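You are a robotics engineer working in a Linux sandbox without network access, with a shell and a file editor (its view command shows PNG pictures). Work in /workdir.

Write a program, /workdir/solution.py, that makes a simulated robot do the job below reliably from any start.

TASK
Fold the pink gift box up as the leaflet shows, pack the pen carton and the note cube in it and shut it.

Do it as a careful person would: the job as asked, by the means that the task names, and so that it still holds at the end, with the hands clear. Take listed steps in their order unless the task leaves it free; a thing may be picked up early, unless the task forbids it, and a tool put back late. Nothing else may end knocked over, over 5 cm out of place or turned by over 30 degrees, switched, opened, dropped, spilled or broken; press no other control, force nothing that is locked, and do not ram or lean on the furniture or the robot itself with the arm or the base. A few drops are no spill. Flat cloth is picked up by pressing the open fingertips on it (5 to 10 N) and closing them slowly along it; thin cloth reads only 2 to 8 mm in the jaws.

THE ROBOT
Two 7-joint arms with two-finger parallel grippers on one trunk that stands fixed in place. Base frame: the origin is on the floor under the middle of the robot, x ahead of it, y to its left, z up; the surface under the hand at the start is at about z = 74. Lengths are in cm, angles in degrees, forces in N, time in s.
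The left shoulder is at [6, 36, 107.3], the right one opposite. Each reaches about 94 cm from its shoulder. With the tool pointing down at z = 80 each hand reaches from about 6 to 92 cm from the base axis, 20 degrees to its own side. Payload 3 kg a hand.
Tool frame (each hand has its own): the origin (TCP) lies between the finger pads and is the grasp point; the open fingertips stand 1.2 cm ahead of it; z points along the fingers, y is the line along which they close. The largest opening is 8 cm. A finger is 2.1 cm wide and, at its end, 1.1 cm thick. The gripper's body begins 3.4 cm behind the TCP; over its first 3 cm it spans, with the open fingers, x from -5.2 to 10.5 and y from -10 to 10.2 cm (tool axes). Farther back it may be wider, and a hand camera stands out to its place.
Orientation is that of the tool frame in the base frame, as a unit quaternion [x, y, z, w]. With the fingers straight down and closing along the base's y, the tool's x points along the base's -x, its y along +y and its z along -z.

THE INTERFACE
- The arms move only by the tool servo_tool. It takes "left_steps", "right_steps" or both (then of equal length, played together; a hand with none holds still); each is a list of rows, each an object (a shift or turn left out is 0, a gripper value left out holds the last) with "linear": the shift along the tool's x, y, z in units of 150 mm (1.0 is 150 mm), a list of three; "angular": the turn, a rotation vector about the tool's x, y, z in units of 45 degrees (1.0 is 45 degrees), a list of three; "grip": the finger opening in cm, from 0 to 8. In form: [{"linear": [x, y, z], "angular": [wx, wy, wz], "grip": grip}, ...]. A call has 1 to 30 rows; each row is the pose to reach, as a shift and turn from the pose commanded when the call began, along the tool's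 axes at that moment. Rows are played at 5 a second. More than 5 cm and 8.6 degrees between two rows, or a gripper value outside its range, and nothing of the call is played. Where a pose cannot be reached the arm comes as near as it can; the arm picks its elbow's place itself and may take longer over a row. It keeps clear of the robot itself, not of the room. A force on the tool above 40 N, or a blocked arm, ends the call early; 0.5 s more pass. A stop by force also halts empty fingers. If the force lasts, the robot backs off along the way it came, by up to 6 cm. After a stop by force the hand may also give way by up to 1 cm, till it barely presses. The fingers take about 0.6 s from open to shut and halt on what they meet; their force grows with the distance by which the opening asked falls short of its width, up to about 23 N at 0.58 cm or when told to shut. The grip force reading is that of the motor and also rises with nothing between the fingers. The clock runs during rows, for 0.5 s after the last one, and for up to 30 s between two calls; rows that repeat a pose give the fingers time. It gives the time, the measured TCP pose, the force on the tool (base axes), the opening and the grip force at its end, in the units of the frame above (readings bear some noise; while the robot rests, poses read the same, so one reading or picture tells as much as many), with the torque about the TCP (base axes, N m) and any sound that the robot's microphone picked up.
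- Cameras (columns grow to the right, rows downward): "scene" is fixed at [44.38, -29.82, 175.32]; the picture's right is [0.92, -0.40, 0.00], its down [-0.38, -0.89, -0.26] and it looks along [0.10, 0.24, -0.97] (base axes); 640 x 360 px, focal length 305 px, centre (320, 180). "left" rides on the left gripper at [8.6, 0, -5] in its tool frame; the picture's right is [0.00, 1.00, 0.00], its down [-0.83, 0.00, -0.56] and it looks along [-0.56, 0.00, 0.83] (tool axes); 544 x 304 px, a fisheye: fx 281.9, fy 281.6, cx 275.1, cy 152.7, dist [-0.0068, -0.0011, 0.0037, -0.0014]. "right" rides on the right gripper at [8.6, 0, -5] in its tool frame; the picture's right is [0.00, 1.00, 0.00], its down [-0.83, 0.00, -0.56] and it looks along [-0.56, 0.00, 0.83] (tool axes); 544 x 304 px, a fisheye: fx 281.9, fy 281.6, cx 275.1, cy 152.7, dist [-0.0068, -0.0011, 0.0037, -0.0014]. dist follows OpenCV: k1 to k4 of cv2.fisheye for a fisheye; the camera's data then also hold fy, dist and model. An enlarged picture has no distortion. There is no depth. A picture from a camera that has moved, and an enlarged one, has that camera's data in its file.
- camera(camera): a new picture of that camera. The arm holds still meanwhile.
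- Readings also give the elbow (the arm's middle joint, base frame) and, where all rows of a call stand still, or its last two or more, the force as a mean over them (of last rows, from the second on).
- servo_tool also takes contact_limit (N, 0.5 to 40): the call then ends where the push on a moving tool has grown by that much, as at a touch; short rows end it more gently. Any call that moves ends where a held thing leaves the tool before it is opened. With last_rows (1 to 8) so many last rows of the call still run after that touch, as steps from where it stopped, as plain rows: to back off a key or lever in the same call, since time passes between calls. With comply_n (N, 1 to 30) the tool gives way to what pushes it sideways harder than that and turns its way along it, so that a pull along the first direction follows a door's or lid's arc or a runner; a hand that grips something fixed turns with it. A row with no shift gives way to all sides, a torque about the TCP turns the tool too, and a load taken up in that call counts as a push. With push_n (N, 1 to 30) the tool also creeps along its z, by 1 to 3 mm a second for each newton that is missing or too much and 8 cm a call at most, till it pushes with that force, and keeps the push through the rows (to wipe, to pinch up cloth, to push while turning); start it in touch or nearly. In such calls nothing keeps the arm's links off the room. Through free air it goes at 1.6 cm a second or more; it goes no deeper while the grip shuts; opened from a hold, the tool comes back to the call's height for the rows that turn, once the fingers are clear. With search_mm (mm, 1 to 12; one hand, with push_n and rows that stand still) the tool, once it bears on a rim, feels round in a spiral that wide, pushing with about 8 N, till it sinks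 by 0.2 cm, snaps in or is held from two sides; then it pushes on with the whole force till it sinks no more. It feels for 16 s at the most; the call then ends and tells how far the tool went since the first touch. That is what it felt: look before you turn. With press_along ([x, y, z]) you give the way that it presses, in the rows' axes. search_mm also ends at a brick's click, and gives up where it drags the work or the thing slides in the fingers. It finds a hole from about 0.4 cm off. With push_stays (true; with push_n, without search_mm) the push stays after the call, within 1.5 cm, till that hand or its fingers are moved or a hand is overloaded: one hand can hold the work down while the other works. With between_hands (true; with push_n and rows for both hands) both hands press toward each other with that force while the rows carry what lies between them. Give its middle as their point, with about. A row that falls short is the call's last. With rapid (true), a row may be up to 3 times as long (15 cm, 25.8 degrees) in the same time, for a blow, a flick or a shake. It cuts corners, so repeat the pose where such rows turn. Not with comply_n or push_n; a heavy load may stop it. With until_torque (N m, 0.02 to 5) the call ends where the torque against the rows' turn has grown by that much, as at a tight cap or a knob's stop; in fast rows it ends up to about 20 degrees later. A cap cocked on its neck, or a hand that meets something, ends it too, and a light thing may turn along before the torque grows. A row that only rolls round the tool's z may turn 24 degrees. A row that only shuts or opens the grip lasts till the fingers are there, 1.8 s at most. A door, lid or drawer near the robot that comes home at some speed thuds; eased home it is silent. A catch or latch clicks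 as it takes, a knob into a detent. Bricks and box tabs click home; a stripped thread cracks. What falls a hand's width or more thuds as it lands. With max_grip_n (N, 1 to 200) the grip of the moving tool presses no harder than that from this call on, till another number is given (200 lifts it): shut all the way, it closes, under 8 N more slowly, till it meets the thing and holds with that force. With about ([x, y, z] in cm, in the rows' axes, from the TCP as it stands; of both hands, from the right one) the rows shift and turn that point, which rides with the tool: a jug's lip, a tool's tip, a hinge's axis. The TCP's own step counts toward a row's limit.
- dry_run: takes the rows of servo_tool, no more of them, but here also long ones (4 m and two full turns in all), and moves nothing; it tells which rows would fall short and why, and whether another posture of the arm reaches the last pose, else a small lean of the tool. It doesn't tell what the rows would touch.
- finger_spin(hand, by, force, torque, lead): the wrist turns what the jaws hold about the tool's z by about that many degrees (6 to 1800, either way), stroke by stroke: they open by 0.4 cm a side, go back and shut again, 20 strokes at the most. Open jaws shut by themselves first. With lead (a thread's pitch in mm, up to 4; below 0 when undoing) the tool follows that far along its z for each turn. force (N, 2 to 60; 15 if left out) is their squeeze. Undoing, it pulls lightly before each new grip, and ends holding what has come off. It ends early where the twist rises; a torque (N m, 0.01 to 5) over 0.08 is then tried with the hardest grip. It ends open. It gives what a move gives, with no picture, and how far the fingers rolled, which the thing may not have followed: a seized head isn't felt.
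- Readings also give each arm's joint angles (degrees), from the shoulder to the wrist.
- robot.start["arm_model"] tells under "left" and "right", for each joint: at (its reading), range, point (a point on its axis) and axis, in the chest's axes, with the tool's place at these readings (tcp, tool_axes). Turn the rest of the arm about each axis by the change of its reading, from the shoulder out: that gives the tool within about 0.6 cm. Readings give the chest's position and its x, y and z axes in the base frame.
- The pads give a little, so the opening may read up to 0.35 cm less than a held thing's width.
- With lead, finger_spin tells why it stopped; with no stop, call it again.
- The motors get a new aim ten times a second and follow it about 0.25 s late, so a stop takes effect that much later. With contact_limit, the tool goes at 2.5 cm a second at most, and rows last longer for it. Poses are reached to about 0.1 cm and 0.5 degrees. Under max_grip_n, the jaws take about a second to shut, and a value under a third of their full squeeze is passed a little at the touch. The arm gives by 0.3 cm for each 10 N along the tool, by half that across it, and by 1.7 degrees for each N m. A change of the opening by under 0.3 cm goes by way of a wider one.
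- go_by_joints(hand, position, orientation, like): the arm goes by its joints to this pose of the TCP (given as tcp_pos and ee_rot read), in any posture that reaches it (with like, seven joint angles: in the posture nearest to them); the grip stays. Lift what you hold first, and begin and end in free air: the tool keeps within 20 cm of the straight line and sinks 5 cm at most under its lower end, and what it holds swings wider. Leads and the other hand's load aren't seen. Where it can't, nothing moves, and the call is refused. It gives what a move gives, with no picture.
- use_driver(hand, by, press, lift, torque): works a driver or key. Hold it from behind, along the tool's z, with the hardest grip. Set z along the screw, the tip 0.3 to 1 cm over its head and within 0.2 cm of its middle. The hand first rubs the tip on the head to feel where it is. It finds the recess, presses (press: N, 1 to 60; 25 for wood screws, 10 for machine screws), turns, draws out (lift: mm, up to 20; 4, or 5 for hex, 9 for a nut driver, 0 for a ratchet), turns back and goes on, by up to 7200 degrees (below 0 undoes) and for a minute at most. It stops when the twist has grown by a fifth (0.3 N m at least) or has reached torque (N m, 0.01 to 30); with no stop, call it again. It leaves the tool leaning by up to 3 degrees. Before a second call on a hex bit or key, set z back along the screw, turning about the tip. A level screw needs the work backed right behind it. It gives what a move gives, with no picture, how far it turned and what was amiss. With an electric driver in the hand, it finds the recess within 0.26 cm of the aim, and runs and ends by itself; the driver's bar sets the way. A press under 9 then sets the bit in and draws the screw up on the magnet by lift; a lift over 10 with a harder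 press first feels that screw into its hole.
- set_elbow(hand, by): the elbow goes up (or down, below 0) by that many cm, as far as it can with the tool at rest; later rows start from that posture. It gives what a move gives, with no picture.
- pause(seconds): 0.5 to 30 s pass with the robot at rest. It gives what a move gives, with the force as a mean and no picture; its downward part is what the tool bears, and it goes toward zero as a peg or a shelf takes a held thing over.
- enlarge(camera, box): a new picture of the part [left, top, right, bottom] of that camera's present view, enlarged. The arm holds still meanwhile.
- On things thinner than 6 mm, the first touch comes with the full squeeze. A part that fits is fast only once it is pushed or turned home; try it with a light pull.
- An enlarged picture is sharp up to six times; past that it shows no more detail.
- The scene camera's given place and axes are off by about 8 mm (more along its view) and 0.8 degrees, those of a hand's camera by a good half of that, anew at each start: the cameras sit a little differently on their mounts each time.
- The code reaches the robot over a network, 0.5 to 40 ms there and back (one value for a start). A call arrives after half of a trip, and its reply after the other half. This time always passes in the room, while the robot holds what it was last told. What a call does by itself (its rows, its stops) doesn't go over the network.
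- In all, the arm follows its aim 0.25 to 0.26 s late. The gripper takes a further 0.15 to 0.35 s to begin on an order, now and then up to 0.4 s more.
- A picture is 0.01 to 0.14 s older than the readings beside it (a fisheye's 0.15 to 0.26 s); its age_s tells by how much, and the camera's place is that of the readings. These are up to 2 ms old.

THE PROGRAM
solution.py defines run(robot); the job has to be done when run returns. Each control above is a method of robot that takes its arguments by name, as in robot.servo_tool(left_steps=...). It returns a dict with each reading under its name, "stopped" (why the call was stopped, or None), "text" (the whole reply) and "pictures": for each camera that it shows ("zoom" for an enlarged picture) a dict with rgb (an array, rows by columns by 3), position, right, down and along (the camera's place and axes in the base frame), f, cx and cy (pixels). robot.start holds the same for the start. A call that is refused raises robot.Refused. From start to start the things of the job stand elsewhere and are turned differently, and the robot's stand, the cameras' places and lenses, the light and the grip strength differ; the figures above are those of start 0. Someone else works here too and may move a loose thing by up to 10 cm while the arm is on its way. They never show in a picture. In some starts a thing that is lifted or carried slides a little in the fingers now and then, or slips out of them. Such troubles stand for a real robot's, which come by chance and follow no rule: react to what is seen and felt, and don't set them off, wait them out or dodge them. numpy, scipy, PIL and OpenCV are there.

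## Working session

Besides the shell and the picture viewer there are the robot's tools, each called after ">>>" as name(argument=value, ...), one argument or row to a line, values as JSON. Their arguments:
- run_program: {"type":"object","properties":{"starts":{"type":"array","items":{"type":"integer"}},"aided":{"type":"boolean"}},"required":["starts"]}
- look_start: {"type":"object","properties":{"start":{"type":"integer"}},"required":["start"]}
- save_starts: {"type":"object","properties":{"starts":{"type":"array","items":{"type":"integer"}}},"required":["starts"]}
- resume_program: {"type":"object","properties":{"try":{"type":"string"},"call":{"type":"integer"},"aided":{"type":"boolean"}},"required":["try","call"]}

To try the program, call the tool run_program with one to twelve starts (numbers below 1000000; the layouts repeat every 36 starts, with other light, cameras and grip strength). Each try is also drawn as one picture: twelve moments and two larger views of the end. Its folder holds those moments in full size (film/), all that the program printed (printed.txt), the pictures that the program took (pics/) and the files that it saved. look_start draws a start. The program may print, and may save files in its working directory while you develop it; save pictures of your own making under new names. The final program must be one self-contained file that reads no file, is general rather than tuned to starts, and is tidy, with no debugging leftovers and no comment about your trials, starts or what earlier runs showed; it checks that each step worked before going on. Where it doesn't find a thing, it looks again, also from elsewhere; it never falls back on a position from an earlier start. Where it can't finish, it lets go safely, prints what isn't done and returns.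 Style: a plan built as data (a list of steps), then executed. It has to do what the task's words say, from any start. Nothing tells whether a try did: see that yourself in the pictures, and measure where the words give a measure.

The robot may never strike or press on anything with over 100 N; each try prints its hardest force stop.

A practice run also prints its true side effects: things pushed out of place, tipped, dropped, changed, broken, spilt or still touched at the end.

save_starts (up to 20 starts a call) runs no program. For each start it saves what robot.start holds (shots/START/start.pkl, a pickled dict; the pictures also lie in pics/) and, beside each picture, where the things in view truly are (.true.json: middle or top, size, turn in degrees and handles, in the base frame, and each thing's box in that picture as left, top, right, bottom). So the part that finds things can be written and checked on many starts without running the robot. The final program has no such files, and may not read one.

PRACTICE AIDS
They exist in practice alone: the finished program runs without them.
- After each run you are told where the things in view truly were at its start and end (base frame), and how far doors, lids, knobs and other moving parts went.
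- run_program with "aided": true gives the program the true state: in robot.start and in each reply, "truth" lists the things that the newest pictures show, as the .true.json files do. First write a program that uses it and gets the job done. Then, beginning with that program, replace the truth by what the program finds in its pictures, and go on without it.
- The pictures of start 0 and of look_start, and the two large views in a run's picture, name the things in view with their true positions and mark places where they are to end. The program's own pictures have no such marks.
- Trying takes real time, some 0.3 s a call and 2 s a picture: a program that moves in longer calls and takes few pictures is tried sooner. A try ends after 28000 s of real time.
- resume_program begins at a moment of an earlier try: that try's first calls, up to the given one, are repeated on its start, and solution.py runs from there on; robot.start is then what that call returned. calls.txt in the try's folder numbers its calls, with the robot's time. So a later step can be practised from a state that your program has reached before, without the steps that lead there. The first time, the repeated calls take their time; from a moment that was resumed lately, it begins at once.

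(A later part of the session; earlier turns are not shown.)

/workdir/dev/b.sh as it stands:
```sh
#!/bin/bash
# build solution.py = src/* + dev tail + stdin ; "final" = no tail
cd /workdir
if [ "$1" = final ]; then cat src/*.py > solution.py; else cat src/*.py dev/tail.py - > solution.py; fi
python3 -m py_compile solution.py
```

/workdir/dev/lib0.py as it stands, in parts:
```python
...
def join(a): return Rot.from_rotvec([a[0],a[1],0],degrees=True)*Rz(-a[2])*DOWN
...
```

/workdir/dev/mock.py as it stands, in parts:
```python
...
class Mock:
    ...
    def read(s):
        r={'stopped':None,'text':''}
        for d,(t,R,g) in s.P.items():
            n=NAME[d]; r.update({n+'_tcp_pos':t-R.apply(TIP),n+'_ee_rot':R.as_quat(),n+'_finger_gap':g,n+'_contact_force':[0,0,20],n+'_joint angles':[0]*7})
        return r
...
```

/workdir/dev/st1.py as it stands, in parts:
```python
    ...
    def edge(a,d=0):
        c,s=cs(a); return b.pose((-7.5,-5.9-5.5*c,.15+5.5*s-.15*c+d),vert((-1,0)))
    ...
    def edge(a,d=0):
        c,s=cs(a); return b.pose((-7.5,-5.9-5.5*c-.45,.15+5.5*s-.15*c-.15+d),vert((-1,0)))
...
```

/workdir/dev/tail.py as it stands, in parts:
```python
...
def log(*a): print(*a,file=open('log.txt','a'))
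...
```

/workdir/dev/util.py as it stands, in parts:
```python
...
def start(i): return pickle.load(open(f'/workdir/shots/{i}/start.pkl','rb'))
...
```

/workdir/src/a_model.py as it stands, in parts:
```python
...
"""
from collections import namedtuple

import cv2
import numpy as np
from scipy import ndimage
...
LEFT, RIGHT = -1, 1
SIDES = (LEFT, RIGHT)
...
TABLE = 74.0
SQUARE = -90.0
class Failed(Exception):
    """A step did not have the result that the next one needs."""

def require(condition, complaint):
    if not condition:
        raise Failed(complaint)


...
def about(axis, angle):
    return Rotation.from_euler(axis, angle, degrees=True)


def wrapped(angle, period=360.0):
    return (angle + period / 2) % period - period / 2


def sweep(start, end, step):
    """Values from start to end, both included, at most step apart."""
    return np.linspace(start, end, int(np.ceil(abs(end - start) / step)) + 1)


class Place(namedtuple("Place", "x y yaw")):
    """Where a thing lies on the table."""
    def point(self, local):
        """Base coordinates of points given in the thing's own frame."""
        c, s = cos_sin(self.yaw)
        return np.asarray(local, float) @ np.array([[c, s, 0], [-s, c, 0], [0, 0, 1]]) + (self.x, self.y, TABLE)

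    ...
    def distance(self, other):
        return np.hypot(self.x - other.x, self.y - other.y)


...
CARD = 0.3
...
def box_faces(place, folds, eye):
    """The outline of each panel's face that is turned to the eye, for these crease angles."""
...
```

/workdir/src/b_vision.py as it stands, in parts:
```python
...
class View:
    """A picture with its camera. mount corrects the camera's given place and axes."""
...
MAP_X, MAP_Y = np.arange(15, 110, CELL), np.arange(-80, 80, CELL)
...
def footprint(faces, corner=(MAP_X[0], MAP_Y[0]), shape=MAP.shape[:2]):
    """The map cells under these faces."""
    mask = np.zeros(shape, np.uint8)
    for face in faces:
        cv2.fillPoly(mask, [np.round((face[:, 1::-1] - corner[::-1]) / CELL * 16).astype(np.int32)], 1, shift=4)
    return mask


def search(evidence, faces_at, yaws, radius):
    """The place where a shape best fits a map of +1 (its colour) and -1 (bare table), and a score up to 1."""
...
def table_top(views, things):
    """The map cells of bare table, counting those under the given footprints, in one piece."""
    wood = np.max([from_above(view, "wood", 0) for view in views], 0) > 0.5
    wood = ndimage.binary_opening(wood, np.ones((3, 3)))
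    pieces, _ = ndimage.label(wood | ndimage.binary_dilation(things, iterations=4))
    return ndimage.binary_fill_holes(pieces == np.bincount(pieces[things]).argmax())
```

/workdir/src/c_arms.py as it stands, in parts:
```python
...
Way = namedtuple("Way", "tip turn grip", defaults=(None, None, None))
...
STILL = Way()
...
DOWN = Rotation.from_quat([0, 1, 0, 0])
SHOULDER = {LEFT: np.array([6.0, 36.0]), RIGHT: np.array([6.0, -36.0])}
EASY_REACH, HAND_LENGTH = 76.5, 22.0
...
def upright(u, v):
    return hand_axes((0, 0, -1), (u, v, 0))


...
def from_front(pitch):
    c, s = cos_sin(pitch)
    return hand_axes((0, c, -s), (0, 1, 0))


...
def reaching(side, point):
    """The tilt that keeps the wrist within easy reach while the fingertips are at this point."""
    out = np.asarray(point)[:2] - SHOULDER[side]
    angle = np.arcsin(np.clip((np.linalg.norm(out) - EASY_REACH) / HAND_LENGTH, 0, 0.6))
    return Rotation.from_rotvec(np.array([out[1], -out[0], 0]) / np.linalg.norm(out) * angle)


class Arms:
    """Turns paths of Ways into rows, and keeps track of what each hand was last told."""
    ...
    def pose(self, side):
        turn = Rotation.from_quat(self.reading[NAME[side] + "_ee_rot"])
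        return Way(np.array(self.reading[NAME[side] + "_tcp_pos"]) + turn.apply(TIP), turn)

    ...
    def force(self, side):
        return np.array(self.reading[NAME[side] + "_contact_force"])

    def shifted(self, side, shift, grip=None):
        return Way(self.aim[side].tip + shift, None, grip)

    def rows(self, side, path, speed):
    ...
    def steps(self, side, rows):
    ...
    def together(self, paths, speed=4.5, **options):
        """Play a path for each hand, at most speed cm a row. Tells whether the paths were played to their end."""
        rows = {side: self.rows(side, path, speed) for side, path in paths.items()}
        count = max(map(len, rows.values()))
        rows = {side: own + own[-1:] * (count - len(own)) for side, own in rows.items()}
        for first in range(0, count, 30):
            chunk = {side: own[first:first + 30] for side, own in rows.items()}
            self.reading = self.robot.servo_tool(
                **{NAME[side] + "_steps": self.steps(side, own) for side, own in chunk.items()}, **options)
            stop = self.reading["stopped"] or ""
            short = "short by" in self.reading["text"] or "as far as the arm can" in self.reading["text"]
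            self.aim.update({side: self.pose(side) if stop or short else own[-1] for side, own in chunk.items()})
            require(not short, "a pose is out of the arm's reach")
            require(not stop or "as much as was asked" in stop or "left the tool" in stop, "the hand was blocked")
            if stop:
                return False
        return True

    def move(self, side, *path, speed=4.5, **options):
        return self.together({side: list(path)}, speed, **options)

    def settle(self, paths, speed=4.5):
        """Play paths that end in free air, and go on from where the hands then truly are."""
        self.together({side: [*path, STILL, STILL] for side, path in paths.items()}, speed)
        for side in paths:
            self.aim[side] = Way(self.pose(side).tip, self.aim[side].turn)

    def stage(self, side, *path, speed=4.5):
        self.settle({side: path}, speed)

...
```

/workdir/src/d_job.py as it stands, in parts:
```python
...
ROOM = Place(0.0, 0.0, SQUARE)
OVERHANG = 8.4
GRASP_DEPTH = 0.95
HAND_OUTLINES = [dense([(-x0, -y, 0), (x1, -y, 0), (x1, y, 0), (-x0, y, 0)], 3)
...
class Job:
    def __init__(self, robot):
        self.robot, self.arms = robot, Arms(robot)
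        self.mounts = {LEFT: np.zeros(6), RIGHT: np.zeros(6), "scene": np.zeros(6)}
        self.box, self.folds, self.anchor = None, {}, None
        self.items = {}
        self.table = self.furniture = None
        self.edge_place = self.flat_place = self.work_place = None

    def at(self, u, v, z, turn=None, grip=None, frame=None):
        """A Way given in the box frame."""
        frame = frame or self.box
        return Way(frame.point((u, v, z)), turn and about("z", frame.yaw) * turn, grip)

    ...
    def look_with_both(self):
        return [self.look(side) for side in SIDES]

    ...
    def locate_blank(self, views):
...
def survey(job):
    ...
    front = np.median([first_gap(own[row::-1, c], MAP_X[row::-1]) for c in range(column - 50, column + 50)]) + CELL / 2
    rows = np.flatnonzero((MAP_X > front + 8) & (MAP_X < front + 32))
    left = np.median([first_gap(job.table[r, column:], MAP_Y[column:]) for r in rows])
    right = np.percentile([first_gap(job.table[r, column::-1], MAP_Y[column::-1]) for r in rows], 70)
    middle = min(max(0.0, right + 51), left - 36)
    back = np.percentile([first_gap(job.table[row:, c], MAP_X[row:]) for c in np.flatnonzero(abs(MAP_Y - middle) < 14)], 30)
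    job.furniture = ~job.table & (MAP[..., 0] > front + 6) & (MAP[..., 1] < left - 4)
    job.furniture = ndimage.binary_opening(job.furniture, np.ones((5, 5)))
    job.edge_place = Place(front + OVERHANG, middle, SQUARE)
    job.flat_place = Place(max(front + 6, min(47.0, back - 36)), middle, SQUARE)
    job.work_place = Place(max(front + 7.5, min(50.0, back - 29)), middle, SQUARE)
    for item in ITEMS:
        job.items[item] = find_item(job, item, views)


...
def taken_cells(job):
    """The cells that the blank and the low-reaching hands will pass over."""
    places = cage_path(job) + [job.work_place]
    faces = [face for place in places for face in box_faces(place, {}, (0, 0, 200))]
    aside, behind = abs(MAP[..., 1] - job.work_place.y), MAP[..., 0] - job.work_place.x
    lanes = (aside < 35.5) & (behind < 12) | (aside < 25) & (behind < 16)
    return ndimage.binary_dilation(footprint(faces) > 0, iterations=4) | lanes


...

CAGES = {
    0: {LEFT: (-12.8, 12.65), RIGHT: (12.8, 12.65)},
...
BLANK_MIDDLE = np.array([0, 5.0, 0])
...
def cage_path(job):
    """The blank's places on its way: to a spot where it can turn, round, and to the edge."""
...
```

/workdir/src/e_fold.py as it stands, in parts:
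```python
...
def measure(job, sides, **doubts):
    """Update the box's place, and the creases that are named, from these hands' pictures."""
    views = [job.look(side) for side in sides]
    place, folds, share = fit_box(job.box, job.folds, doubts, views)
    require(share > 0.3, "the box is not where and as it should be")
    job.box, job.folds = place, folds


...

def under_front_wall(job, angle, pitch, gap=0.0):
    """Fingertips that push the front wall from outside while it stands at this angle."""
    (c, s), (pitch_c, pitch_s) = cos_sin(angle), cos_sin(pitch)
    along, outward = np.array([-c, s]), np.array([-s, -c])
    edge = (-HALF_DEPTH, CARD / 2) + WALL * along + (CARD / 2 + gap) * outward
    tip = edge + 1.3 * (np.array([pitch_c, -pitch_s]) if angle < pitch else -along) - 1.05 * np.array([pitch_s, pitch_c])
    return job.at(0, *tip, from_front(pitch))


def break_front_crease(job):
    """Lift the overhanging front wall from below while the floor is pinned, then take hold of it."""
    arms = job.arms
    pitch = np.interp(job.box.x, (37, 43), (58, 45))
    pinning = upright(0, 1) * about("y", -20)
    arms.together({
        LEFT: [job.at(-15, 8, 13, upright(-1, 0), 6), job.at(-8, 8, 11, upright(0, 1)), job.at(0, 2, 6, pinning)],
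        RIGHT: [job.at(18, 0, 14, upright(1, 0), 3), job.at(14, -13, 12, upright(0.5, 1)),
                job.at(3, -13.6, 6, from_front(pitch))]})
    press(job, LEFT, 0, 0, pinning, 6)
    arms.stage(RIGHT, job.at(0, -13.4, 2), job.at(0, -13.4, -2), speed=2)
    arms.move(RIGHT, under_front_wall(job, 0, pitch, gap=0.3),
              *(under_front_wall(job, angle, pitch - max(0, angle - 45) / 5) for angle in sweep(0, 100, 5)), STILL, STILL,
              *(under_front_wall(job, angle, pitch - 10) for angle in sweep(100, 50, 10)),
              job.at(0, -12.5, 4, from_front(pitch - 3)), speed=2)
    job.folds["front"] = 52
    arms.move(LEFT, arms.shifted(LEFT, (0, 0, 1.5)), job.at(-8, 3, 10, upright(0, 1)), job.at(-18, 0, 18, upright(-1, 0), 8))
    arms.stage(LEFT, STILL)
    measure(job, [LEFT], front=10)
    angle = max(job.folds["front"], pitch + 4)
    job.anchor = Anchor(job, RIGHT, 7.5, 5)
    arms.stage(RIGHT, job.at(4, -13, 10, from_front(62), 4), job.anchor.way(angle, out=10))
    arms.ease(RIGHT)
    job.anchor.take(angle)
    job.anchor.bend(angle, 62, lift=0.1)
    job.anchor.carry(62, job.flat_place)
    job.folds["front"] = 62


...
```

```bash
cd /workdir; sed -n '/== 3/,$p' runs/055_start26/log.txt | cut -c1-210; sed -n '/== 4/,$p' runs/055_start30/log.txt | cut -c1-260; grep -A6 '== 3' runs/055_start30/log.txt | tail -3 | cut -c1-150
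```

```text
== 3 slide the flat box to the table's edge after call 32 t=52.5 box(59.4, 6.9, 140.0, 0) 
  #33 l[-16.5  -7.3  14.2] g0.0 r[ 9.8 23.6 14.4] g0.02 
    fit_box [ 59.4   7.  140.1] err [-0.   0.1  0.1] share 0.75 {}
  #36 l[-16.3  -7.7   1.5] g0.0 r[10.1 23.5  1. ] g0.02 
  #37 l[-16.8  -7.5   0.1] g0.0 r[ 9.9 23.6  0.1] g0.02 TOUCH 
  #38 l[-16.4  -7.5  14. ] g0.0 r[ 9.9 23.5 14. ] g0.02 
    fit_box [ 59.4   7.  140.1] err [-0.   0.1  0.1] share 0.77 {}
  #41 l[-16.4  -7.5   1.3] g0.0 r[ 9.9 23.6  1.1] g0.02 
  #42 l[-16.7  -7.4   0.3] g0.0 r[ 9.9 23.7  0.2] g0.02 
  #43 l[-19.1 -11.5   0.6] F[1. 1. 4.] g0.0 r[-0.1 24.9  0.2] g0.02 box(61.9, 6.6, 157.0, 0) 
  #44 l[ -8.2 -16.1   0.3] F[-2. -0.  3.] g0.0 r[-12.   24.6   0.3] F[0. 1. 3.] g0.02 box(59.7, 7.8, 178.0, 0) 
  #45 l[  3.2 -14.3   0.3] F[-1. -0.  4.] g0.0 r[-21.8  18.    0.2] g0.02 box(53.3, 8.4, -162.0, 0) 
  #46 l[11.9 -6.4  0.3] F[-0. -2.  7.] g0.0 r[-26.4   7.    0.2] g0.02 box(47.6, 6.0, -149.0, 0) 
  #47 l[17.7  2.4  0.3] F[-0. -1.  4.] g0.0 r[-23.    2.9   0.1] g0.02 box(42.4, 2.8, -137.0, 0) 
  #48 l[20.8  5.   0.3] F[ 1. -1.  4.] g0.0 r[-19.9   5.4   0.3] g0.02 box(40.7, 2.6, -133.0, 0) 
  #49 l[-12.7  12.7  13.9] g0.0 r[12.8 12.6 14. ] g0.02 
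    fit_box [ 48.3  -0.5 -90. ] err [ 7.6 -3.1 43. ] share 0.02 {}
    fit_box [  40.9    2.8 -133.8] err [ 0.2  0.2 -0.8] share 0.87 {}
  #53 l[-12.9  12.6  14.2] g0.0 r[12.9 12.7 14.1] g0.02 
    fit_box [  40.9    2.7 -133.6] err [ 0.2  0.1 -0.6] share 0.83 {}
  #56 l[-12.8  12.9   1.2] g0.0 r[12.6 12.7  1.5] g0.02 
  #57 l[-12.7  12.6   0.2] g0.0 r[13.  12.7  0. ] F[1. 0. 4.] g0.02 
! #58 l[-13.3  13.1   0.1] g0.0 J[ 30  42   2 107  -2  30  32] r[12.4 13.1  0. ] g0.02 J[ 32  23  -1 150   4   7  27] stopped in row 5 (right hand): the force on the tool passed its limit at 40 N (the readings 
FAILED 3 slide the flat box to the table's edge Failed('the hand was blocked') 
== 4 lift the front wall after call 41 t=73.3 box(36.2, 6.6, -93.0, 0) 
  #42 l[0.2 2.  6. ] g6.04 r[  2.8 -13.5   6. ] g3.0 
  #43 l[-0.   0.   1.5] g6.04 
  #44 l[0.1 0.2 0.6] F[-1. -6. 16.] g6.03 
! #45 r[ -0.3 -13.3  -1.5] g3.0 J[ 52  33  21 134 -87  42 -27] right hand out of reach, approached as far as the arm can: row 5 (row 5: the arm would meet the robot's body; short by 0.5 cm and 0.0 degrees) 
FAILED 4 lift the front wall Failed("a pose is out of the arm's reach") 
  #37 l[-12.9  12.6   0.1] g0.01 r[12.9 12.6  0.1] g0.0 
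  #38 l[-10.4   7.4   0.1] g0.01 r[15.1 11.2  0.2] g0.0 box(36.2, 6.6, -93.0, 0) 
  #39 l[-13.   12.4  13.9] g0.01 r[12.9 12.6 14.1] g0.0 
```

```bash
cd /workdir; dev/b.sh <<'E'
def run(robot):
    a=Arms(robot); P=lambda x,y,z,g=0: Way(np.array([x,y,74+z]),DOWN,g)
    def show(t):
        p=a.pose(RIGHT); log(t,p.tip-[0,0,74],a.force(RIGHT),a.reading['stopped'] and a.reading['stopped'][:60])
    for mode in ('pos','push'):
      for name,s,e in (('toward',(56,-30),(44,-30)),('away',(44,-30),(56,-30)),('left',(48,-37),(48,-25)),('right',(48,-25),(48,-37))):
        try:
            a.stage(RIGHT,P(*s,6),P(*s,1.0)); a.move(RIGHT,P(*s,-.1),speed=.3); show(mode+' '+name+' down')
            for k in (1,2,3):
                q=np.add(s,np.subtract(e,s)*k/3)
                if mode=='pos': ok=a.move(RIGHT,P(*q,-.1),speed=.5,contact_limit=20)
                else: ok=a.move(RIGHT,P(*q,-.1),speed=.5,push_n=2,contact_limit=20)
                show('   ')
                if not ok: break
        except Exception as x: show('   X '+repr(x)[:90])
        a.move(RIGHT,a.shifted(RIGHT,(0,0,5)))
E
```

```text
(no output)
```

>>> resume_program(
  try="055_start26",
  call=32,
)

```text
start 26: the program ran to its end; ended at 115 s after 40 calls; force stops 4, the hardest at 40 N; side effects: none; picture: runs/056_start26/film.png
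truly, at the start (base frame, cm): pink gift box middle [59.4, 6.9, 74.1], turned 140.0 degrees; pen carton middle [58.6, 30.9, 74.8], turned -163.0 degrees; pink gift box inside top [59.1, 6.6, 74.3], turned 140.0 degrees; note cube middle [59.0, -22.6, 75.2], turned 39.0 degrees; pink gift box right front ear middle [55.6, 21.2, 74.1], turned to -0.0 degrees (shut 90.0, open 0.0); pink gift box left lid wing middle [56.5, -13.2, 74.1], turned to 0.0 degrees (shut 90.0, open 0.0); pink gift box right inner wall middle [45.1, 18.9, 74.1], turned to 0.0 degrees (shut 90.0, open 0.0); pink gift box right wall top middle [47.4, 17.0, 74.1], turned to 0.0 degrees (shut 90.0, open 0.0); pink gift box right outer wall middle [49.7, 15.0, 74.1], turned to -0.0 degrees (shut 90.0, open 0.0); pink gift box lid middle [48.4, -6.2, 74.1], turned to -0.0 degrees (shut 90.0, open 0.0); pink gift box left back ear middle [63.2, -7.4, 74.1], turned to 0.0 degrees (shut 90.0, open 0.0); pink gift box tuck flap middle [43.2, -12.5, 74.1], turned to -0.0 degrees (shut 90.0, open 0.0); pink gift box back wall middle [53.8, 0.3, 74.1], turned to -0.0 degrees (shut 90.0, open 0.0); pink gift box front wall middle [64.9, 13.5, 74.1], turned to 0.0 degrees (shut 90.0, open 0.0); pink gift box left outer wall middle [69.1, -1.2, 74.1], turned to -0.0 degrees (shut 90.0, open 0.0); pink gift box left wall top middle [71.4, -3.2, 74.1], turned to 0.0 degrees (shut 90.0, open 0.0)
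truly, at the end (base frame, cm): pink gift box middle [59.4, 6.9, 74.1], turned 140.0 degrees; pen carton middle [57.9, 38.5, 74.8], turned -180.0 degrees; pink gift box inside top [59.1, 6.6, 74.3], turned 140.0 degrees; note cube middle [65.2, -29.4, 75.2], turned 0.0 degrees; pink gift box tuck flap middle [43.2, -12.5, 74.1], turned to -0.0 degrees (shut 90.0, open 0.0); pink gift box left lid wing middle [56.5, -13.2, 74.1], turned to 0.0 degrees (shut 90.0, open 0.0); pink gift box lid middle [48.4, -6.2, 74.1], turned to -0.0 degrees (shut 90.0, open 0.0); pink gift box right front ear middle [55.6, 21.2, 74.1], turned to -0.0 degrees (shut 90.0, open 0.0); pink gift box left back ear middle [63.2, -7.4, 74.1], turned to 0.0 degrees (shut 90.0, open 0.0); hook ticket middle [70.6, 55.0, 77.0], turned -90.0 degrees; hook ticket middle [74.2, 55.0, 77.0], turned -90.0 degrees; pink gift box back wall middle [53.8, 0.3, 74.1], turned to -0.0 degrees (shut 90.0, open 0.0); ticket holder middle [74.1, 55.0, 74.9], turned -90.0 degrees; pink gift box right lid wing middle [40.1, 0.5, 74.1], turned to 0.0 degrees (shut 90.0, open 0.0); crayon box middle [59.1, 63.5, 79.7], turned -84.0 degrees; pink gift box right inner wall middle [45.1, 18.9, 74.1], turned to 0.0 degrees (shut 90.0, open 0.0)
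truly, parts that move: pink gift box right front ear turns from 90 (shut) to 0 (open) degrees: -0 at the start, -0 to -0 on the way, -0 at the end; pink gift box left lid wing turns from 90 (shut) to 0 (open) degrees: 0 at the start, 0 to 0 on the way, 0 at the end; pink gift box right inner wall turns from 90 (shut) to 0 (open) degrees: 0 at the start, 0 to 0 on the way, 0 at the end; pink gift box right wall top turns from 90 (shut) to 0 (open) degrees: 0 at the start, 0 to 0 on the way, 0 at the end; pink gift box right outer wall turns from 90 (shut) to 0 (open) degrees: -0 at the start, -0 to -0 on the way, -0 at the end; pink gift box lid turns from 90 (shut) to 0 (open) degrees: -0 at the start, -0 to -0 on the way, -0 at the end; pink gift box left back ear turns from 90 (shut) to 0 (open) degrees: 0 at the start, 0 to 0 on the way, 0 at the end; pink gift box tuck flap turns from 90 (shut) to 0 (open) degrees: -0 at the start, -0 to -0 on the way, -0 at the end
```

```bash
cd /workdir; cat runs/056*/log.txt; grep -h -E '^!|== 3' runs/053_*/log.txt | cut -c1-200
```

```text
pos toward down [ 56.02 -29.92   0.  ] [-0.2  0.   3.5] None
    [ 52.12 -29.95  -0.01] [ 2.8 -0.4  2.9] None
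    [ 48.2  -29.94   0.01] [ 5.3 -0.8  5. ] None
    [ 44.12 -29.9    0.  ] [3.5 0.8 2.5] None
pos away down [ 43.99 -30.07   0.  ] [ 0.2  0.5 -0.6] None
   X Failed('the hand was blocked') [ 44.22 -29.97   0.14] [-3.9 -0.8 -0.7] stopped in row 3 (right hand): the force on the tool passed 
pos left down [ 48.24 -37.1    0.  ] [-1.  -1.   1.7] None
    [ 48.2  -33.03   0.01] [0.6 0.5 0.5] None
    [ 48.21 -29.26  -0.01] [-1.7 -3.   3.5] None
    [ 48.15 -25.03   0.03] [-0.2  0.2 -0.2] None
pos right down [ 47.96 -24.98   0.  ] [-0.9  0.4  3.1] None
    [ 47.91 -28.86  -0.01] [0.  3.4 3.6] None
    [ 47.9  -32.9    0.01] [-1.2  2.7  3.4] None
    [ 47.94 -36.98   0.03] [-1.   3.7  4.1] None
push toward down [ 56.01 -29.99   0.01] [ 1.  -1.4  1.8] None
    [ 51.95 -29.89   0.03] [ 0.5 -0.9  0.9] None
    [ 48.01 -29.95   0.  ] [3.1 0.7 2.3] None
    [ 43.94 -29.96   0.02] [0.5 0.7 0. ] None
push away down [ 44.09 -30.08   0.03] [-1.1  0.5  3.8] None
   X Failed('the hand was blocked') [ 45.57 -30.16   0.01] [-0.1 -0.4  0. ] stopped in row 5 (right hand): the force on the tool passed 
push left down [ 48.03 -37.06   0.01] [-0.8  0.1  6.7] None
   X Failed('the hand was blocked') [ 47.96 -36.1    0.  ] [-0.2 -0.8  0. ] stopped in row 4 (right hand): the force on the tool passed 
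push right down [ 47.94 -25.12   0.05] [-0.5 -0.1  0.5] None
   X Failed('the hand was blocked') [ 47.9  -25.52   0.06] [-0.7  0.  -0.2] stopped in row 3 (right hand): the force on the tool passed 
! #14 l[-35.7   1.    4.2] g0.01 J[ 18  56 -16  75  17  51  -2] stopped in row 6 (left hand): the held thing left the tool; the commanded pose is now the measured one 
== 3 slide the flat box to the table's edge after call 32 t=52.3 box(61.7, -3.5, -118.0, 0) 
! #39 l[-14.3  10.1   0.4] g0.02 J[ 32  63 -10  72  14  36  17] r[11.3 10.4  0. ] g0.0 J[ 15  42   1 109  -2  29  18] stopped in row 7 (right hand): the force on the tool passed its limit at 40 N (the
== 3 slide the flat box to the table's edge after call 29 t=50.8 box(59.4, 6.9, 140.0, 0) 
! #36 l[-20.4  -8.1   0.7] g0.01 J[25 67  2 66 -2 25 27] r[ 7.7 23.3 -0.1] F[1. 6. 1.] g0.3 J[ 46  26  -2 144  11  11  33] stopped in row 8 (right hand): the force on the tool passed its limit at 56 N
== 3 slide the flat box to the table's edge after call 29 t=50.0 box(67.8, 17.1, 177.0, 0) 
! #43 l[-7.5  4.1  0. ] g0.0 J[ 34  61 -21  75  25  48   7] r[17.2 36.8  0. ] g1.41 J[ 15  27   5 141 -10  12  30] stopped in row 25 (right hand): the force on the tool passed its limit at 40 N (the r
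```

```bash
cd /workdir
cat > /tmp/t.py <<'E'
import glob,pickle,json
for f in sorted(glob.glob('/workdir/src/*.py')): exec(open(f).read())
out={}
for k in range(36):
    S=pickle.load(open(f'shots/{k}/start.pkl','rb')); T={}
    for f in glob.glob(f'shots/{k}/pics/*.true.json'):
        t=json.load(open(f)); t=t['things'] if isinstance(t,dict) else t
        for x in t: T[x['name']]=x
    views=[View(p,np.zeros(6)) for p in S['pictures'].values()]
    if 'pink gift box' not in T: print(k,'-'); continue
    b=T['pink gift box']; box=Place(*b['centre'][:2],b['yaw'])
    blank=footprint(box_faces(box,{},(0,0,200)))>0; table=table_top(views,blank)
    cols=np.flatnonzero((abs(MAP_Y)<40)&table.any(0)); front=np.percentile([MAP_X[table[:,c].argmax()] for c in cols],15)
    m=box.point((0,5,0)); out[k]=dict(box=tuple(box),front=front,items={n:(*T[n]['centre'][:2],T[n]['yaw']) for n in('pen carton','note cube') if n in T})
    print(f'{k}:e{front:.0f} d{m[0]-front:.0f} y{m[1]:.0f} t{wrapped(box.yaw+90):.0f}',end=' | ')
pickle.dump(out,open('dev/layouts.pkl','wb'))
E
python3 /tmp/t.py
```

```text
0:e46 d20 y-6 t-28 | 1:e44 d21 y12 t-43 | 2:e40 d23 y-5 t67 | 3:e42 d23 y20 t-94 | 4:e44 d23 y12 t-93 | 5:e34 d23 y5 t-86 | 6:e36 d26 y4 t-56 | 7:e40 d20 y10 t-13 | 8:e31 d18 y6 t-3 | 9:e34 d21 y5 t-7 | 10:e34 d21 y-2 t-35 | 11:e39 d21 y-6 t-7 | 12:e44 d20 y16 t5 | 13:e39 d22 y8 t11 | 14:e34 d18 y1 t6 | 15:e40 d19 y4 t20 | 16:e28 d19 y11 t17 | 17:e42 d20 y-8 t-106 | 18:e38 d23 y28 t35 | 19:e40 d19 y-6 t-19 | 20:e47 d19 y9 t20 | 21:e36 d19 y5 t21 | 22:e36 d25 y-6 t-64 | 23:e33 d21 y-9 t-44 | 24:e38 d20 y-1 t-9 | 25:e33 d18 y1 t2 | 26:e36 d20 y3 t-130 | 27:e35 d19 y-2 t5 | 28:e34 d23 y6 t-87 | 29:e39 d19 y6 t18 | 30:e26 d19 y9 t-9 | 31:e47 d19 y-3 t9 | 32:e38 d22 y-11 t3 | 33:e43 d23 y1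 t-44 | 34:e39 d20 y10 t5 | 35:e28 d22 y10 t35 | 
```

```bash
cd /workdir; python3 - <<'E'
p='/workdir/src/d_job.py'; s=open(p).read()
i=s.index("CAGES = {")
s=s[:i]+'''BLANK_MIDDLE = (0, 5, 0)
FINGER = 1.3
PUSH_POINTS = [((-17.8, 5.55), (0, -1)), ((18.5, -5.45), (0, 1)), ((8.2, 24.8), (-1, 0)),
               ((-14.87, -8.6), (1, 0)), ((11.3, -11.1), (0, 1)), ((13.25, 18.5), (-1, 0))]
PIVOTS = [(u, v, 0) for u in (-7, -3.5, 0, 3.5, 7) for v in (-3, 0.5, 4, 8.5, 14)]
Turn = namedtuple("Turn", "side pivot finger push places")


def turned(place, pivot, angle):
    yaw = place.yaw + angle
    return Place(*(place.point(pivot) - Place(0, 0, yaw).point(pivot))[:2], yaw)


def plan_turn(job, box):
    """The best stroke for turning the blank toward square: one hand is the pivot, the other pushes an edge round.

    A fingertip on the table jams when it slides away from its shoulder, so the stroke ends before it would.
    PUSH_POINTS holds points of the outline with the way to push there, for a turn to the left.
    """
    needed = wrapped(SQUARE - box.yaw)
    side = LEFT if needed > 0 else RIGHT
    goal, turns = job.edge_place.point(BLANK_MIDDLE), []
    for (point, push), pivot in product(PUSH_POINTS, PIVOTS):
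        point, push = (np.array([-side * u, v, 0]) for u, v in (point, push))
        finger, pin, places = point - FINGER * push, box.point(pivot), []
        if -side * np.cross(point - pivot, push)[2] < 14 or pin[0] < job.front + 3:
            continue
        for angle in sweep(0, needed, 2):
            place = turned(box, pivot, angle)
            arm, out = place.point(finger) - pin, place.point(finger)[:2] - SHOULDER[side]
            away = side * (arm[1] * out[0] - arm[0] * out[1]) / np.linalg.norm(arm) / np.linalg.norm(out)
            if away > -0.15 or np.linalg.norm(out) > EASY_REACH + 4 or -side * arm[1] < 14:
                break
            places.append(place)
            off = place.point(BLANK_MIDDLE) - goal
            cost = 12 * max(0, 1.5 - off[0]) + 3 * max(0, off[0] - 9) + np.linalg.norm(off) - abs(angle)
            if abs(angle) >= min(10, abs(needed)):
                turns.append((cost - 15 * (angle == needed), Turn(side, pivot, finger, push, places[:])))
    require(turns, "the flat box cannot be turned from where it lies")
    return min(turns, key=lambda entry: entry[0])[1]


def askew(box):
    return abs(wrapped(box.yaw - SQUARE)) > 7


def pull_goal(job, box):
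    """Where a pull can take the square blank: to the edge, and toward the middle as far as the fingertips slide."""
    slant = 1.5 * max(0.0, box.x - job.edge_place.x)
    return job.edge_place._replace(y=box.y + np.clip(job.edge_place.y - box.y, -slant, slant))


def blank_route(job):
    """The places that the blank will pass on its way to the edge and from there to the working place."""
    places = [job.box]
    while askew(places[-1]):
        places += plan_turn(job, places[-1]).places
    return places + [pull_goal(job, places[-1]), job.flat_place, job.work_place]


def fingertip(side, point, height):
    """Shut fingers whose lowest corner is at this height over a point of the table."""
    turn = reaching(side, point) * about("z", SQUARE) * upright(side, 0)
    return Way(np.array([*point[:2], TABLE + height + 1.08 * abs(turn.as_matrix()[2, :2]).sum()]), turn, 0)


def set_fingertips_down(job, points, heights):
    """Lower both hands at these points, unless a last look shows that the blank has been moved."""
    arms, before = job.arms, job.box
    arms.settle({side: [fingertip(side, points[side], 12)] for side in SIDES})
    job.locate_blank(job.look_with_both())
    if job.box.distance(before) > 0.6 or abs(wrapped(job.box.yaw - before.yaw)) > 2:
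        return False
    arms.settle({side: [fingertip(side, points[side], 1.2)] for side in SIDES})
    arms.together({side: [fingertip(side, points[side], heights[side])] for side in SIDES}, 0.4)
    return True


def turn_blank(job):
    side, pivot, finger, push, places = plan_turn(job, job.box)
    points = {side: job.box.point(finger - 1.1 * push), -side: job.box.point(pivot)}
    if set_fingertips_down(job, points, {side: -0.12, -side: CARD - 0.17}):
        job.box = places[-1]
        job.arms.move(side, *(fingertip(side, place.point(finger), -0.12) for place in places), STILL, speed=0.9, contact_limit=20)


def pull_blank(job):
    """Draw the blank forward with a fingertip behind each side flap, which also squares it."""
    goal = pull_goal(job, job.box)
    x = max(job.box.point((side * 17.5, 8, 0))[0] for side in SIDES)
    y = job.box.point((0, x - job.box.x, 0))[1]
    if set_fingertips_down(job, {side: (x, y - side * 17.5) for side in SIDES}, dict.fromkeys(SIDES, -0.12)):
        job.box = goal
        job.arms.together({side: [fingertip(side, goal.point((side * 17.5, 6.65, 0)), -0.12), STILL] for side in SIDES},
                          0.5, contact_limit=20)


def push_blank_back(job):
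    """Push on the front wall's edge, from beyond the table, when too much of the blank hangs over."""
    arms, goal = job.arms, job.box._replace(x=job.edge_place.x)
    arms.stage(RIGHT, job.at(14, -10, 13, upright(0.5, 1), 6), job.at(0, -13, 4, upright(0, 1)))
    arms.move(RIGHT, job.at(0, -13, -0.5), job.at(0, -12.45, -0.5, frame=goal), STILL, speed=0.6)
    arms.move(RIGHT, job.at(0, -13, 1, frame=goal), job.at(0, -13, 10, frame=goal), job.at(14, -8, 13, upright(0.5, 1)))
    job.box = goal


def slide_to_edge(job):
    """Turn the blank square and slide it till its front wall hangs over the table's edge."""
    arms = job.arms
    for _ in range(14):
        beyond = job.box.x - job.edge_place.x
        if askew(job.box):
            stroke = turn_blank
        elif beyond > 0.8:
            stroke = pull_blank
        elif beyond < max(-3, min(-0.7, NEAREST - job.edge_place.x)):
            stroke = push_blank_back
        else:
            return
        with suppress(Blocked):
            stroke(job)
        arms.settle({side: [arms.shifted(side, (0, 0, max(0, TABLE + 12 - arms.aim[side].tip[2]))),
                            fingertip(side, job.box.point(BLANK_MIDDLE) - (0, side * 19, 0), 14)] for side in SIDES})
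        job.locate_blank(job.look_with_both())
    raise Failed("the flat box cannot be slid to the table's edge")
'''
s=s.replace('''    places = cage_path(job) + [job.work_place]
    faces = [face for place in places for face in box_faces(place, {}, (0, 0, 200))]
''','''    route = blank_route(job)
    faces = [face for place in route[:-4:3] + route[-4:] for face in box_faces(place, {}, (0, 0, 200))]
''').replace("> 0, iterations=4) | lanes","> 0, iterations=7) | lanes")
s=s.replace("OVERHANG = 8.4\n","OVERHANG, NEAREST = 8.4, 36.0\n").replace("self.table = self.furniture = None","self.table = self.furniture = self.front = None")
s=s.replace("    job.edge_place = Place(front","    job.front, job.edge_place = front, Place(front")
open(p,'w').write(s)
p='/workdir/src/a_model.py'; s=open(p).read()
s=s.replace("from collections import namedtuple\n","from collections import namedtuple\nfrom contextlib import suppress\nfrom itertools import product\n")
s=s.replace('''def require(''','''class Blocked(Failed):
    """A hand ran into something."""


def require(''')
open(p,'w').write(s)
p='/workdir/src/c_arms.py'; s=open(p).read()
s=s.replace('''            require(not stop or "as much as was asked" in stop or "left the tool" in stop, "the hand was blocked")
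            if stop:
''','''            if stop and "as much as was asked" not in stop and "left the tool" not in stop:
                raise Blocked("the hand was blocked")
            if stop:
''')
open(p,'w').write(s)
E
cat > /tmp/t.py <<'E'
import glob,pickle,time
for f in sorted(glob.glob('/workdir/src/*.py')): exec(open(f).read())
L=pickle.load(open('dev/layouts.pkl','rb'))
class J: pass
for k,l in L.items():
    j=J(); j.front=l['front']+3; j.edge_place=Place(j.front+8.4,{3:15,18:20,20:12}.get(k,0),-90); b=Place(*l['box']); o=[]; t=time.time()
    try:
        while askew(b):
            T=plan_turn(j,b); o.append(f'{T.places[-1].yaw-b.yaw:.0f}'); b=T.places[-1]
    except Failed as e: o.append('FAIL')
    g=pull_goal(j,b)
    print(f"{k}:[{' '.join(o)}] pull {b.x-j.edge_place.x:.0f} y{g.y:.0f}",end=' | ')
print(time.time()-t)
E
python3 /tmp/t.py
```

```text
0:[28] pull 3 y0 | 1:[43] pull 2 y2 | 2:[-67] pull 4 y0 | 3:[94] pull 2 y15 | 4:[93] pull 3 y4 | 5:[86] pull 3 y0 | 6:[56] pull 3 y0 | 7:[13] pull 2 y5 | 8:[] pull 2 y3 | 9:[] pull 4 y0 | 10:[35] pull 2 y0 | 11:[] pull 5 y0 | 12:[] pull 4 y10 | 13:[-11] pull 4 y0 | 14:[] pull 2 y0 | 15:[-20] pull 2 y0 | 16:[-17] pull 2 y5 | 17:[24 72 10] pull 2 y-11 | 18:[-29] pull 3 y23 | 19:[19] pull 2 y-1 | 20:[-20] pull 2 y12 | 21:[-21] pull 2 y0 | 22:[64] pull 4 y-1 | 23:[44] pull 1 y-8 | 24:[9] pull 2 y0 | 25:[] pull 2 y0 | 26:[48 82] pull 1 y-2 | 27:[] pull 2 y0 | 28:[87] pull 3 y0 | 29:[-18] pull 2 y0 | 30:[9] pull 2 y5 | 31:[-9] pull 2 y0 | 32:[] pull 6 y-3 | 33:[44] pull 4 y0 | 34:[] pull 4 y4 | 35:[-35] pull 3 y0 | 0.08038997650146484
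```

```bash
cd /workdir; dev/b.sh <<'E'
import re
def run(robot):
    job=Job(robot); a=job.arms
    a.move(LEFT,a.shifted(LEFT,(0,0,5)),a.shifted(LEFT,(10,25,15)))
    for y in (6,-6):
      for pitch,yaw in ((45,0),(58,0),(68,0),(50,35)):
        xs=np.arange(40,31,-.5); rows=[]
        for x in xs:
            job.box=Place(x,y,-90); w=under_front_wall(job,0,pitch,.3); rows.append(w._replace(turn=about('z',yaw)*w.turn))
        r=robot.dry_run(right_steps=a.steps(RIGHT,rows)); t=r['text']
        m=re.search(r'rows? (\d+)',t)
        log(y,pitch,yaw,m and xs[int(m.group(1))-1],t[:150].replace('\n',' '))
E
```

```text
(no output)
```

>>> resume_program(
  try="055_start30",
  call=44,
)

```text
start 30: the program ran to its end; ended at 86 s after 9 calls; force stops 0; side effects: none; picture: runs/057_start30/film.png
truly, at the start (base frame, cm): pink gift box middle [39.9, 9.7, 74.1], turned -99.0 degrees; pen carton middle [51.0, 39.9, 74.8], turned 87.0 degrees; pink gift box inside top [40.3, 9.6, 74.3], turned -99.0 degrees; note cube middle [50.2, -28.3, 75.2], turned -79.0 degrees; pink gift box left inner wall middle [42.7, 28.2, 74.1], turned to 0.0 degrees (shut 90.0, open 0.0); pink gift box left wall top middle [42.2, 25.2, 74.1], turned to 0.0 degrees (shut 90.0, open 0.0); pink gift box right lid wing middle [55.4, -3.5, 74.1], turned to 0.0 degrees (shut 90.0, open 0.0); pink gift box left back ear middle [50.1, 20.4, 74.1], turned to 0.0 degrees (shut 90.0, open 0.0); pink gift box left outer wall middle [41.8, 22.2, 74.1], turned to -0.0 degrees (shut 90.0, open 0.0); pink gift box right back ear middle [46.5, -3.5, 74.1], turned to 0.0 degrees (shut 90.0, open 0.0); pink gift box left lid wing middle [58.6, 17.7, 74.1], turned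 to 0.0 degrees (shut 90.0, open 0.0); pink gift box left front ear middle [33.3, 22.9, 74.1], turned to -0.0 degrees (shut 90.0, open 0.0); pink gift box right inner wall middle [37.1, -8.8, 74.1], turned to 0.0 degrees (shut 90.0, open 0.0); pink gift box right wall top middle [37.6, -5.8, 74.1], turned to 0.0 degrees (shut 90.0, open 0.0); pink gift box right outer wall middle [38.0, -2.8, 74.1], turned to -0.0 degrees (shut 90.0, open 0.0); pink gift box lid middle [56.9, 7.1, 74.1], turned to -0.0 degrees (shut 90.0, open 0.0)
truly, at the end (base frame, cm): pink gift box middle [35.9, 7.2, 74.2], turned -94.0 degrees; pen carton middle [50.5, 44.5, 74.8], turned 0.0 degrees; pink gift box inside top [36.3, 7.2, 74.3], turned -94.0 degrees; note cube middle [50.3, -33.1, 75.2], turned -90.0 degrees; pink gift box front wall middle [27.3, 7.7, 74.2], turned to -0.0 degrees (shut 90.0, open 0.0); pink gift box right front ear middle [26.6, -4.3, 74.2], turned to 0.0 degrees (shut 90.0, open 0.0); pink gift box right outer wall middle [35.1, -5.4, 74.2], turned to 0.0 degrees (shut 90.0, open 0.0); pink gift box left front ear middle [28.2, 19.8, 74.2], turned to 0.0 degrees (shut 90.0, open 0.0); pink gift box left inner wall middle [37.1, 25.9, 74.2], turned to -0.0 degrees (shut 90.0, open 0.0); pink gift box right wall top middle [34.9, -8.5, 74.2], turned to -0.0 degrees (shut 90.0, open 0.0); pink gift box left back ear middle [45.2, 18.7, 74.2], turned to 0.3 degrees (shut 90.0, open 0.0); pink gift box left wall top middle [36.9, 22.8, 74.2], turned to -0.0 degrees (shut 90.0, open 0.0); pink gift box right inner wall middle [34.7, -11.5, 74.2], turned to -0.0 degrees (shut 90.0, open 0.0); pink gift box left outer wall middle [36.7, 19.8, 74.2], turned to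 0.0 degrees (shut 90.0, open 0.0); pink gift box left lid wing middle [53.8, 16.8, 74.2], turned to 0.0 degrees (shut 90.0, open 0.0); pink gift box back wall middle [44.5, 6.6, 74.2], turned to 0.0 degrees (shut 90.0, open 0.0)
truly, parts that move: pink gift box left inner wall turns from 90 (shut) to 0 (open) degrees: 0 at the start, 0 to 0 on the way, -0 at the end; pink gift box left wall top turns from 90 (shut) to 0 (open) degrees: 0 at the start, 0 to 0 on the way, -0 at the end; pink gift box right lid wing turns from 90 (shut) to 0 (open) degrees: 0 at the start, 0 to 0 on the way, 0 at the end; pink gift box left back ear turns from 90 (shut) to 0 (open) degrees: 0 at the start, 0 to 0.3 on the way, 0.3 at the end; pink gift box left outer wall turns from 90 (shut) to 0 (open) degrees: -0 at the start, -0 to -0 on the way, 0 at the end; pink gift box right back ear turns from 90 (shut) to 0 (open) degrees: 0 at the start, 0 to 0 on the way, 0 at the end; pink gift box left lid wing turns from 90 (shut) to 0 (open) degrees: 0 at the start, 0 to 0 on the way, 0 at the end; pink gift box left front ear turns from 90 (shut) to 0 (open) degrees: -0 at the start, -0 to -0 on the way, 0 at the end
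```

```bash
cd /workdir; cat runs/057*/log.txt
```

```text
6 45 0 37.0 right hand would fall short: row 7, 8, 9, 10, 11, 12, 13, 14, 15, 16, 17, 18 (row 7: the arm would meet the robot's body; short by 0.7 cm and 0.0 degr
6 58 0 35.0 right hand would fall short: row 11, 12, 13, 14, 15, 16, 17, 18 (row 11: the arm would meet the robot's body; short by 0.4 cm and 0.0 degrees; no clea
6 68 0 None every row is in reach
6 50 35 38.0 right hand would fall short: row 5, 6, 7, 8, 9, 10, 11, 12, 13, 14, 15, 16, 17, 18 (row 5: the arm would meet the robot's body; short by 0.3 cm and 0.
-6 45 0 37.0 right hand would fall short: row 7, 8, 9, 10, 11, 12, 13, 14, 15, 16, 17, 18 (row 7: the arm would meet the robot's body; short by 0.7 cm and 0.0 degr
-6 58 0 35.0 right hand would fall short: row 11, 12, 13, 14, 15, 16, 17, 18 (row 11: the arm would meet the robot's body; short by 0.4 cm and 0.0 degrees; no clea
-6 68 0 None every row is in reach
-6 50 35 38.0 right hand would fall short: row 5, 6, 7, 8, 9, 10, 11, 12, 13, 14, 15, 16, 17, 18 (row 5: the arm would meet the robot's body; short by 0.3 cm and 0.
```

```bash
cd /workdir; python3 - <<'E'
p='/workdir/src/d_job.py'; s=open(p).read()
s=s.replace("OVERHANG, NEAREST = 8.4, 36.0\n","OVERHANG = 8.4\n").replace("elif beyond < max(-3, min(-0.7, NEAREST - job.edge_place.x)):","elif beyond < -2.5:")
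open(p,'w').write(s)
p='/workdir/src/e_fold.py'; s=open(p).read()
s=s.replace("    pitch = np.interp(job.box.x, (37, 43), (58, 45))\n","    pitch = np.interp(job.box.x, (36.8, 37.3, 41), (68, 59, 45))\n")
s=s.replace('''    arms.stage(RIGHT, job.at(0, -13.4, 2), job.at(0, -13.4, -2), speed=2)
    arms.move(RIGHT, under_front_wall(job, 0, pitch, gap=0.3),
''','''    measure(job, [RIGHT])
    below = under_front_wall(job, 0, pitch)
    below = below._replace(tip=below.tip - 0.6 * below.turn.apply([1, 0, 0]))
    arms.stage(RIGHT, below._replace(tip=below.tip - 4 * below.turn.apply([0, 0, 1])), below, speed=2)
    arms.move(RIGHT,
''').replace('''    arms.move(RIGHT,
              *(under_front_wall(job, angle, pitch - max(0, angle - 45) / 5) for angle in sweep(0, 100, 5)), STILL, STILL,
              *(under_front_wall(job, angle, pitch - 10) for angle in sweep(100, 50, 10)),
              job.at(0, -12.5, 4, from_front(pitch - 3)), speed=2)
''','''    rising = [under_front_wall(job, angle, np.interp(angle, (10, 45, 100), (pitch, min(pitch, 50), 38))) for angle in sweep(3, 100, 5)]
    arms.move(RIGHT, *rising, STILL, STILL, *rising[:9:-2], job.at(0, -12.5, 4, from_front(48)), speed=2)
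''')
s=s.replace("angle = max(job.folds[\"front\"], pitch + 4)","require(job.folds[\"front\"] > 35, \"the front wall has not come up\")\n    angle = max(job.folds[\"front\"], np.interp(job.box.x, (36, 39), (58, 49)))")
s=s.replace('''def under_front_wall(job, angle, pitch, gap=0.0):''','''def under_front_wall(job, angle, pitch):''').replace("(CARD / 2 + gap) * outward","CARD / 2 * outward")
open(p,'w').write(s)
E
sed -n '/^def under_front/,/^def break_back/p' src/e_fold.py; echo "def run(robot): dev(robot)" | dev/b.sh
```

```text
def under_front_wall(job, angle, pitch):
    """Fingertips that push the front wall from outside while it stands at this angle."""
    (c, s), (pitch_c, pitch_s) = cos_sin(angle), cos_sin(pitch)
    along, outward = np.array([-c, s]), np.array([-s, -c])
    edge = (-HALF_DEPTH, CARD / 2) + WALL * along + CARD / 2 * outward
    tip = edge + 1.3 * (np.array([pitch_c, -pitch_s]) if angle < pitch else -along) - 1.05 * np.array([pitch_s, pitch_c])
    return job.at(0, *tip, from_front(pitch))


def break_front_crease(job):
    """Lift the overhanging front wall from below while the floor is pinned, then take hold of it."""
    arms = job.arms
    pitch = np.interp(job.box.x, (36.8, 37.3, 41), (68, 59, 45))
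    pinning = upright(0, 1) * about("y", -20)
    arms.together({
        LEFT: [job.at(-15, 8, 13, upright(-1, 0), 6), job.at(-8, 8, 11, upright(0, 1)), job.at(0, 2, 6, pinning)],
        RIGHT: [job.at(18, 0, 14, upright(1, 0), 3), job.at(14, -13, 12, upright(0.5, 1)),
                job.at(3, -13.6, 6, from_front(pitch))]})
    press(job, LEFT, 0, 0, pinning, 6)
    measure(job, [RIGHT])
    below = under_front_wall(job, 0, pitch)
    below = below._replace(tip=below.tip - 0.6 * below.turn.apply([1, 0, 0]))
    arms.stage(RIGHT, below._replace(tip=below.tip - 4 * below.turn.apply([0, 0, 1])), below, speed=2)
    rising = [under_front_wall(job, angle, np.interp(angle, (10, 45, 100), (pitch, min(pitch, 50), 38))) for angle in sweep(3, 100, 5)]
    arms.move(RIGHT, *rising, STILL, STILL, *rising[:9:-2], job.at(0, -12.5, 4, from_front(48)), speed=2)
    job.folds["front"] = 52
    arms.move(LEFT, arms.shifted(LEFT, (0, 0, 1.5)), job.at(-8, 3, 10, upright(0, 1)), job.at(-18, 0, 18, upright(-1, 0), 8))
    arms.stage(LEFT, STILL)
    measure(job, [LEFT], front=10)
    require(job.folds["front"] > 35, "the front wall has not come up")
    angle = max(job.folds["front"], np.interp(job.box.x, (36, 39), (58, 49)))
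    job.anchor = Anchor(job, RIGHT, 7.5, 5)
    arms.stage(RIGHT, job.at(4, -13, 10, from_front(62), 4), job.anchor.way(angle, out=10))
    arms.ease(RIGHT)
    job.anchor.take(angle)
    job.anchor.bend(angle, 62, lift=0.1)
    job.anchor.carry(62, job.flat_place)
    job.folds["front"] = 62


def break_back_crease(job):
```

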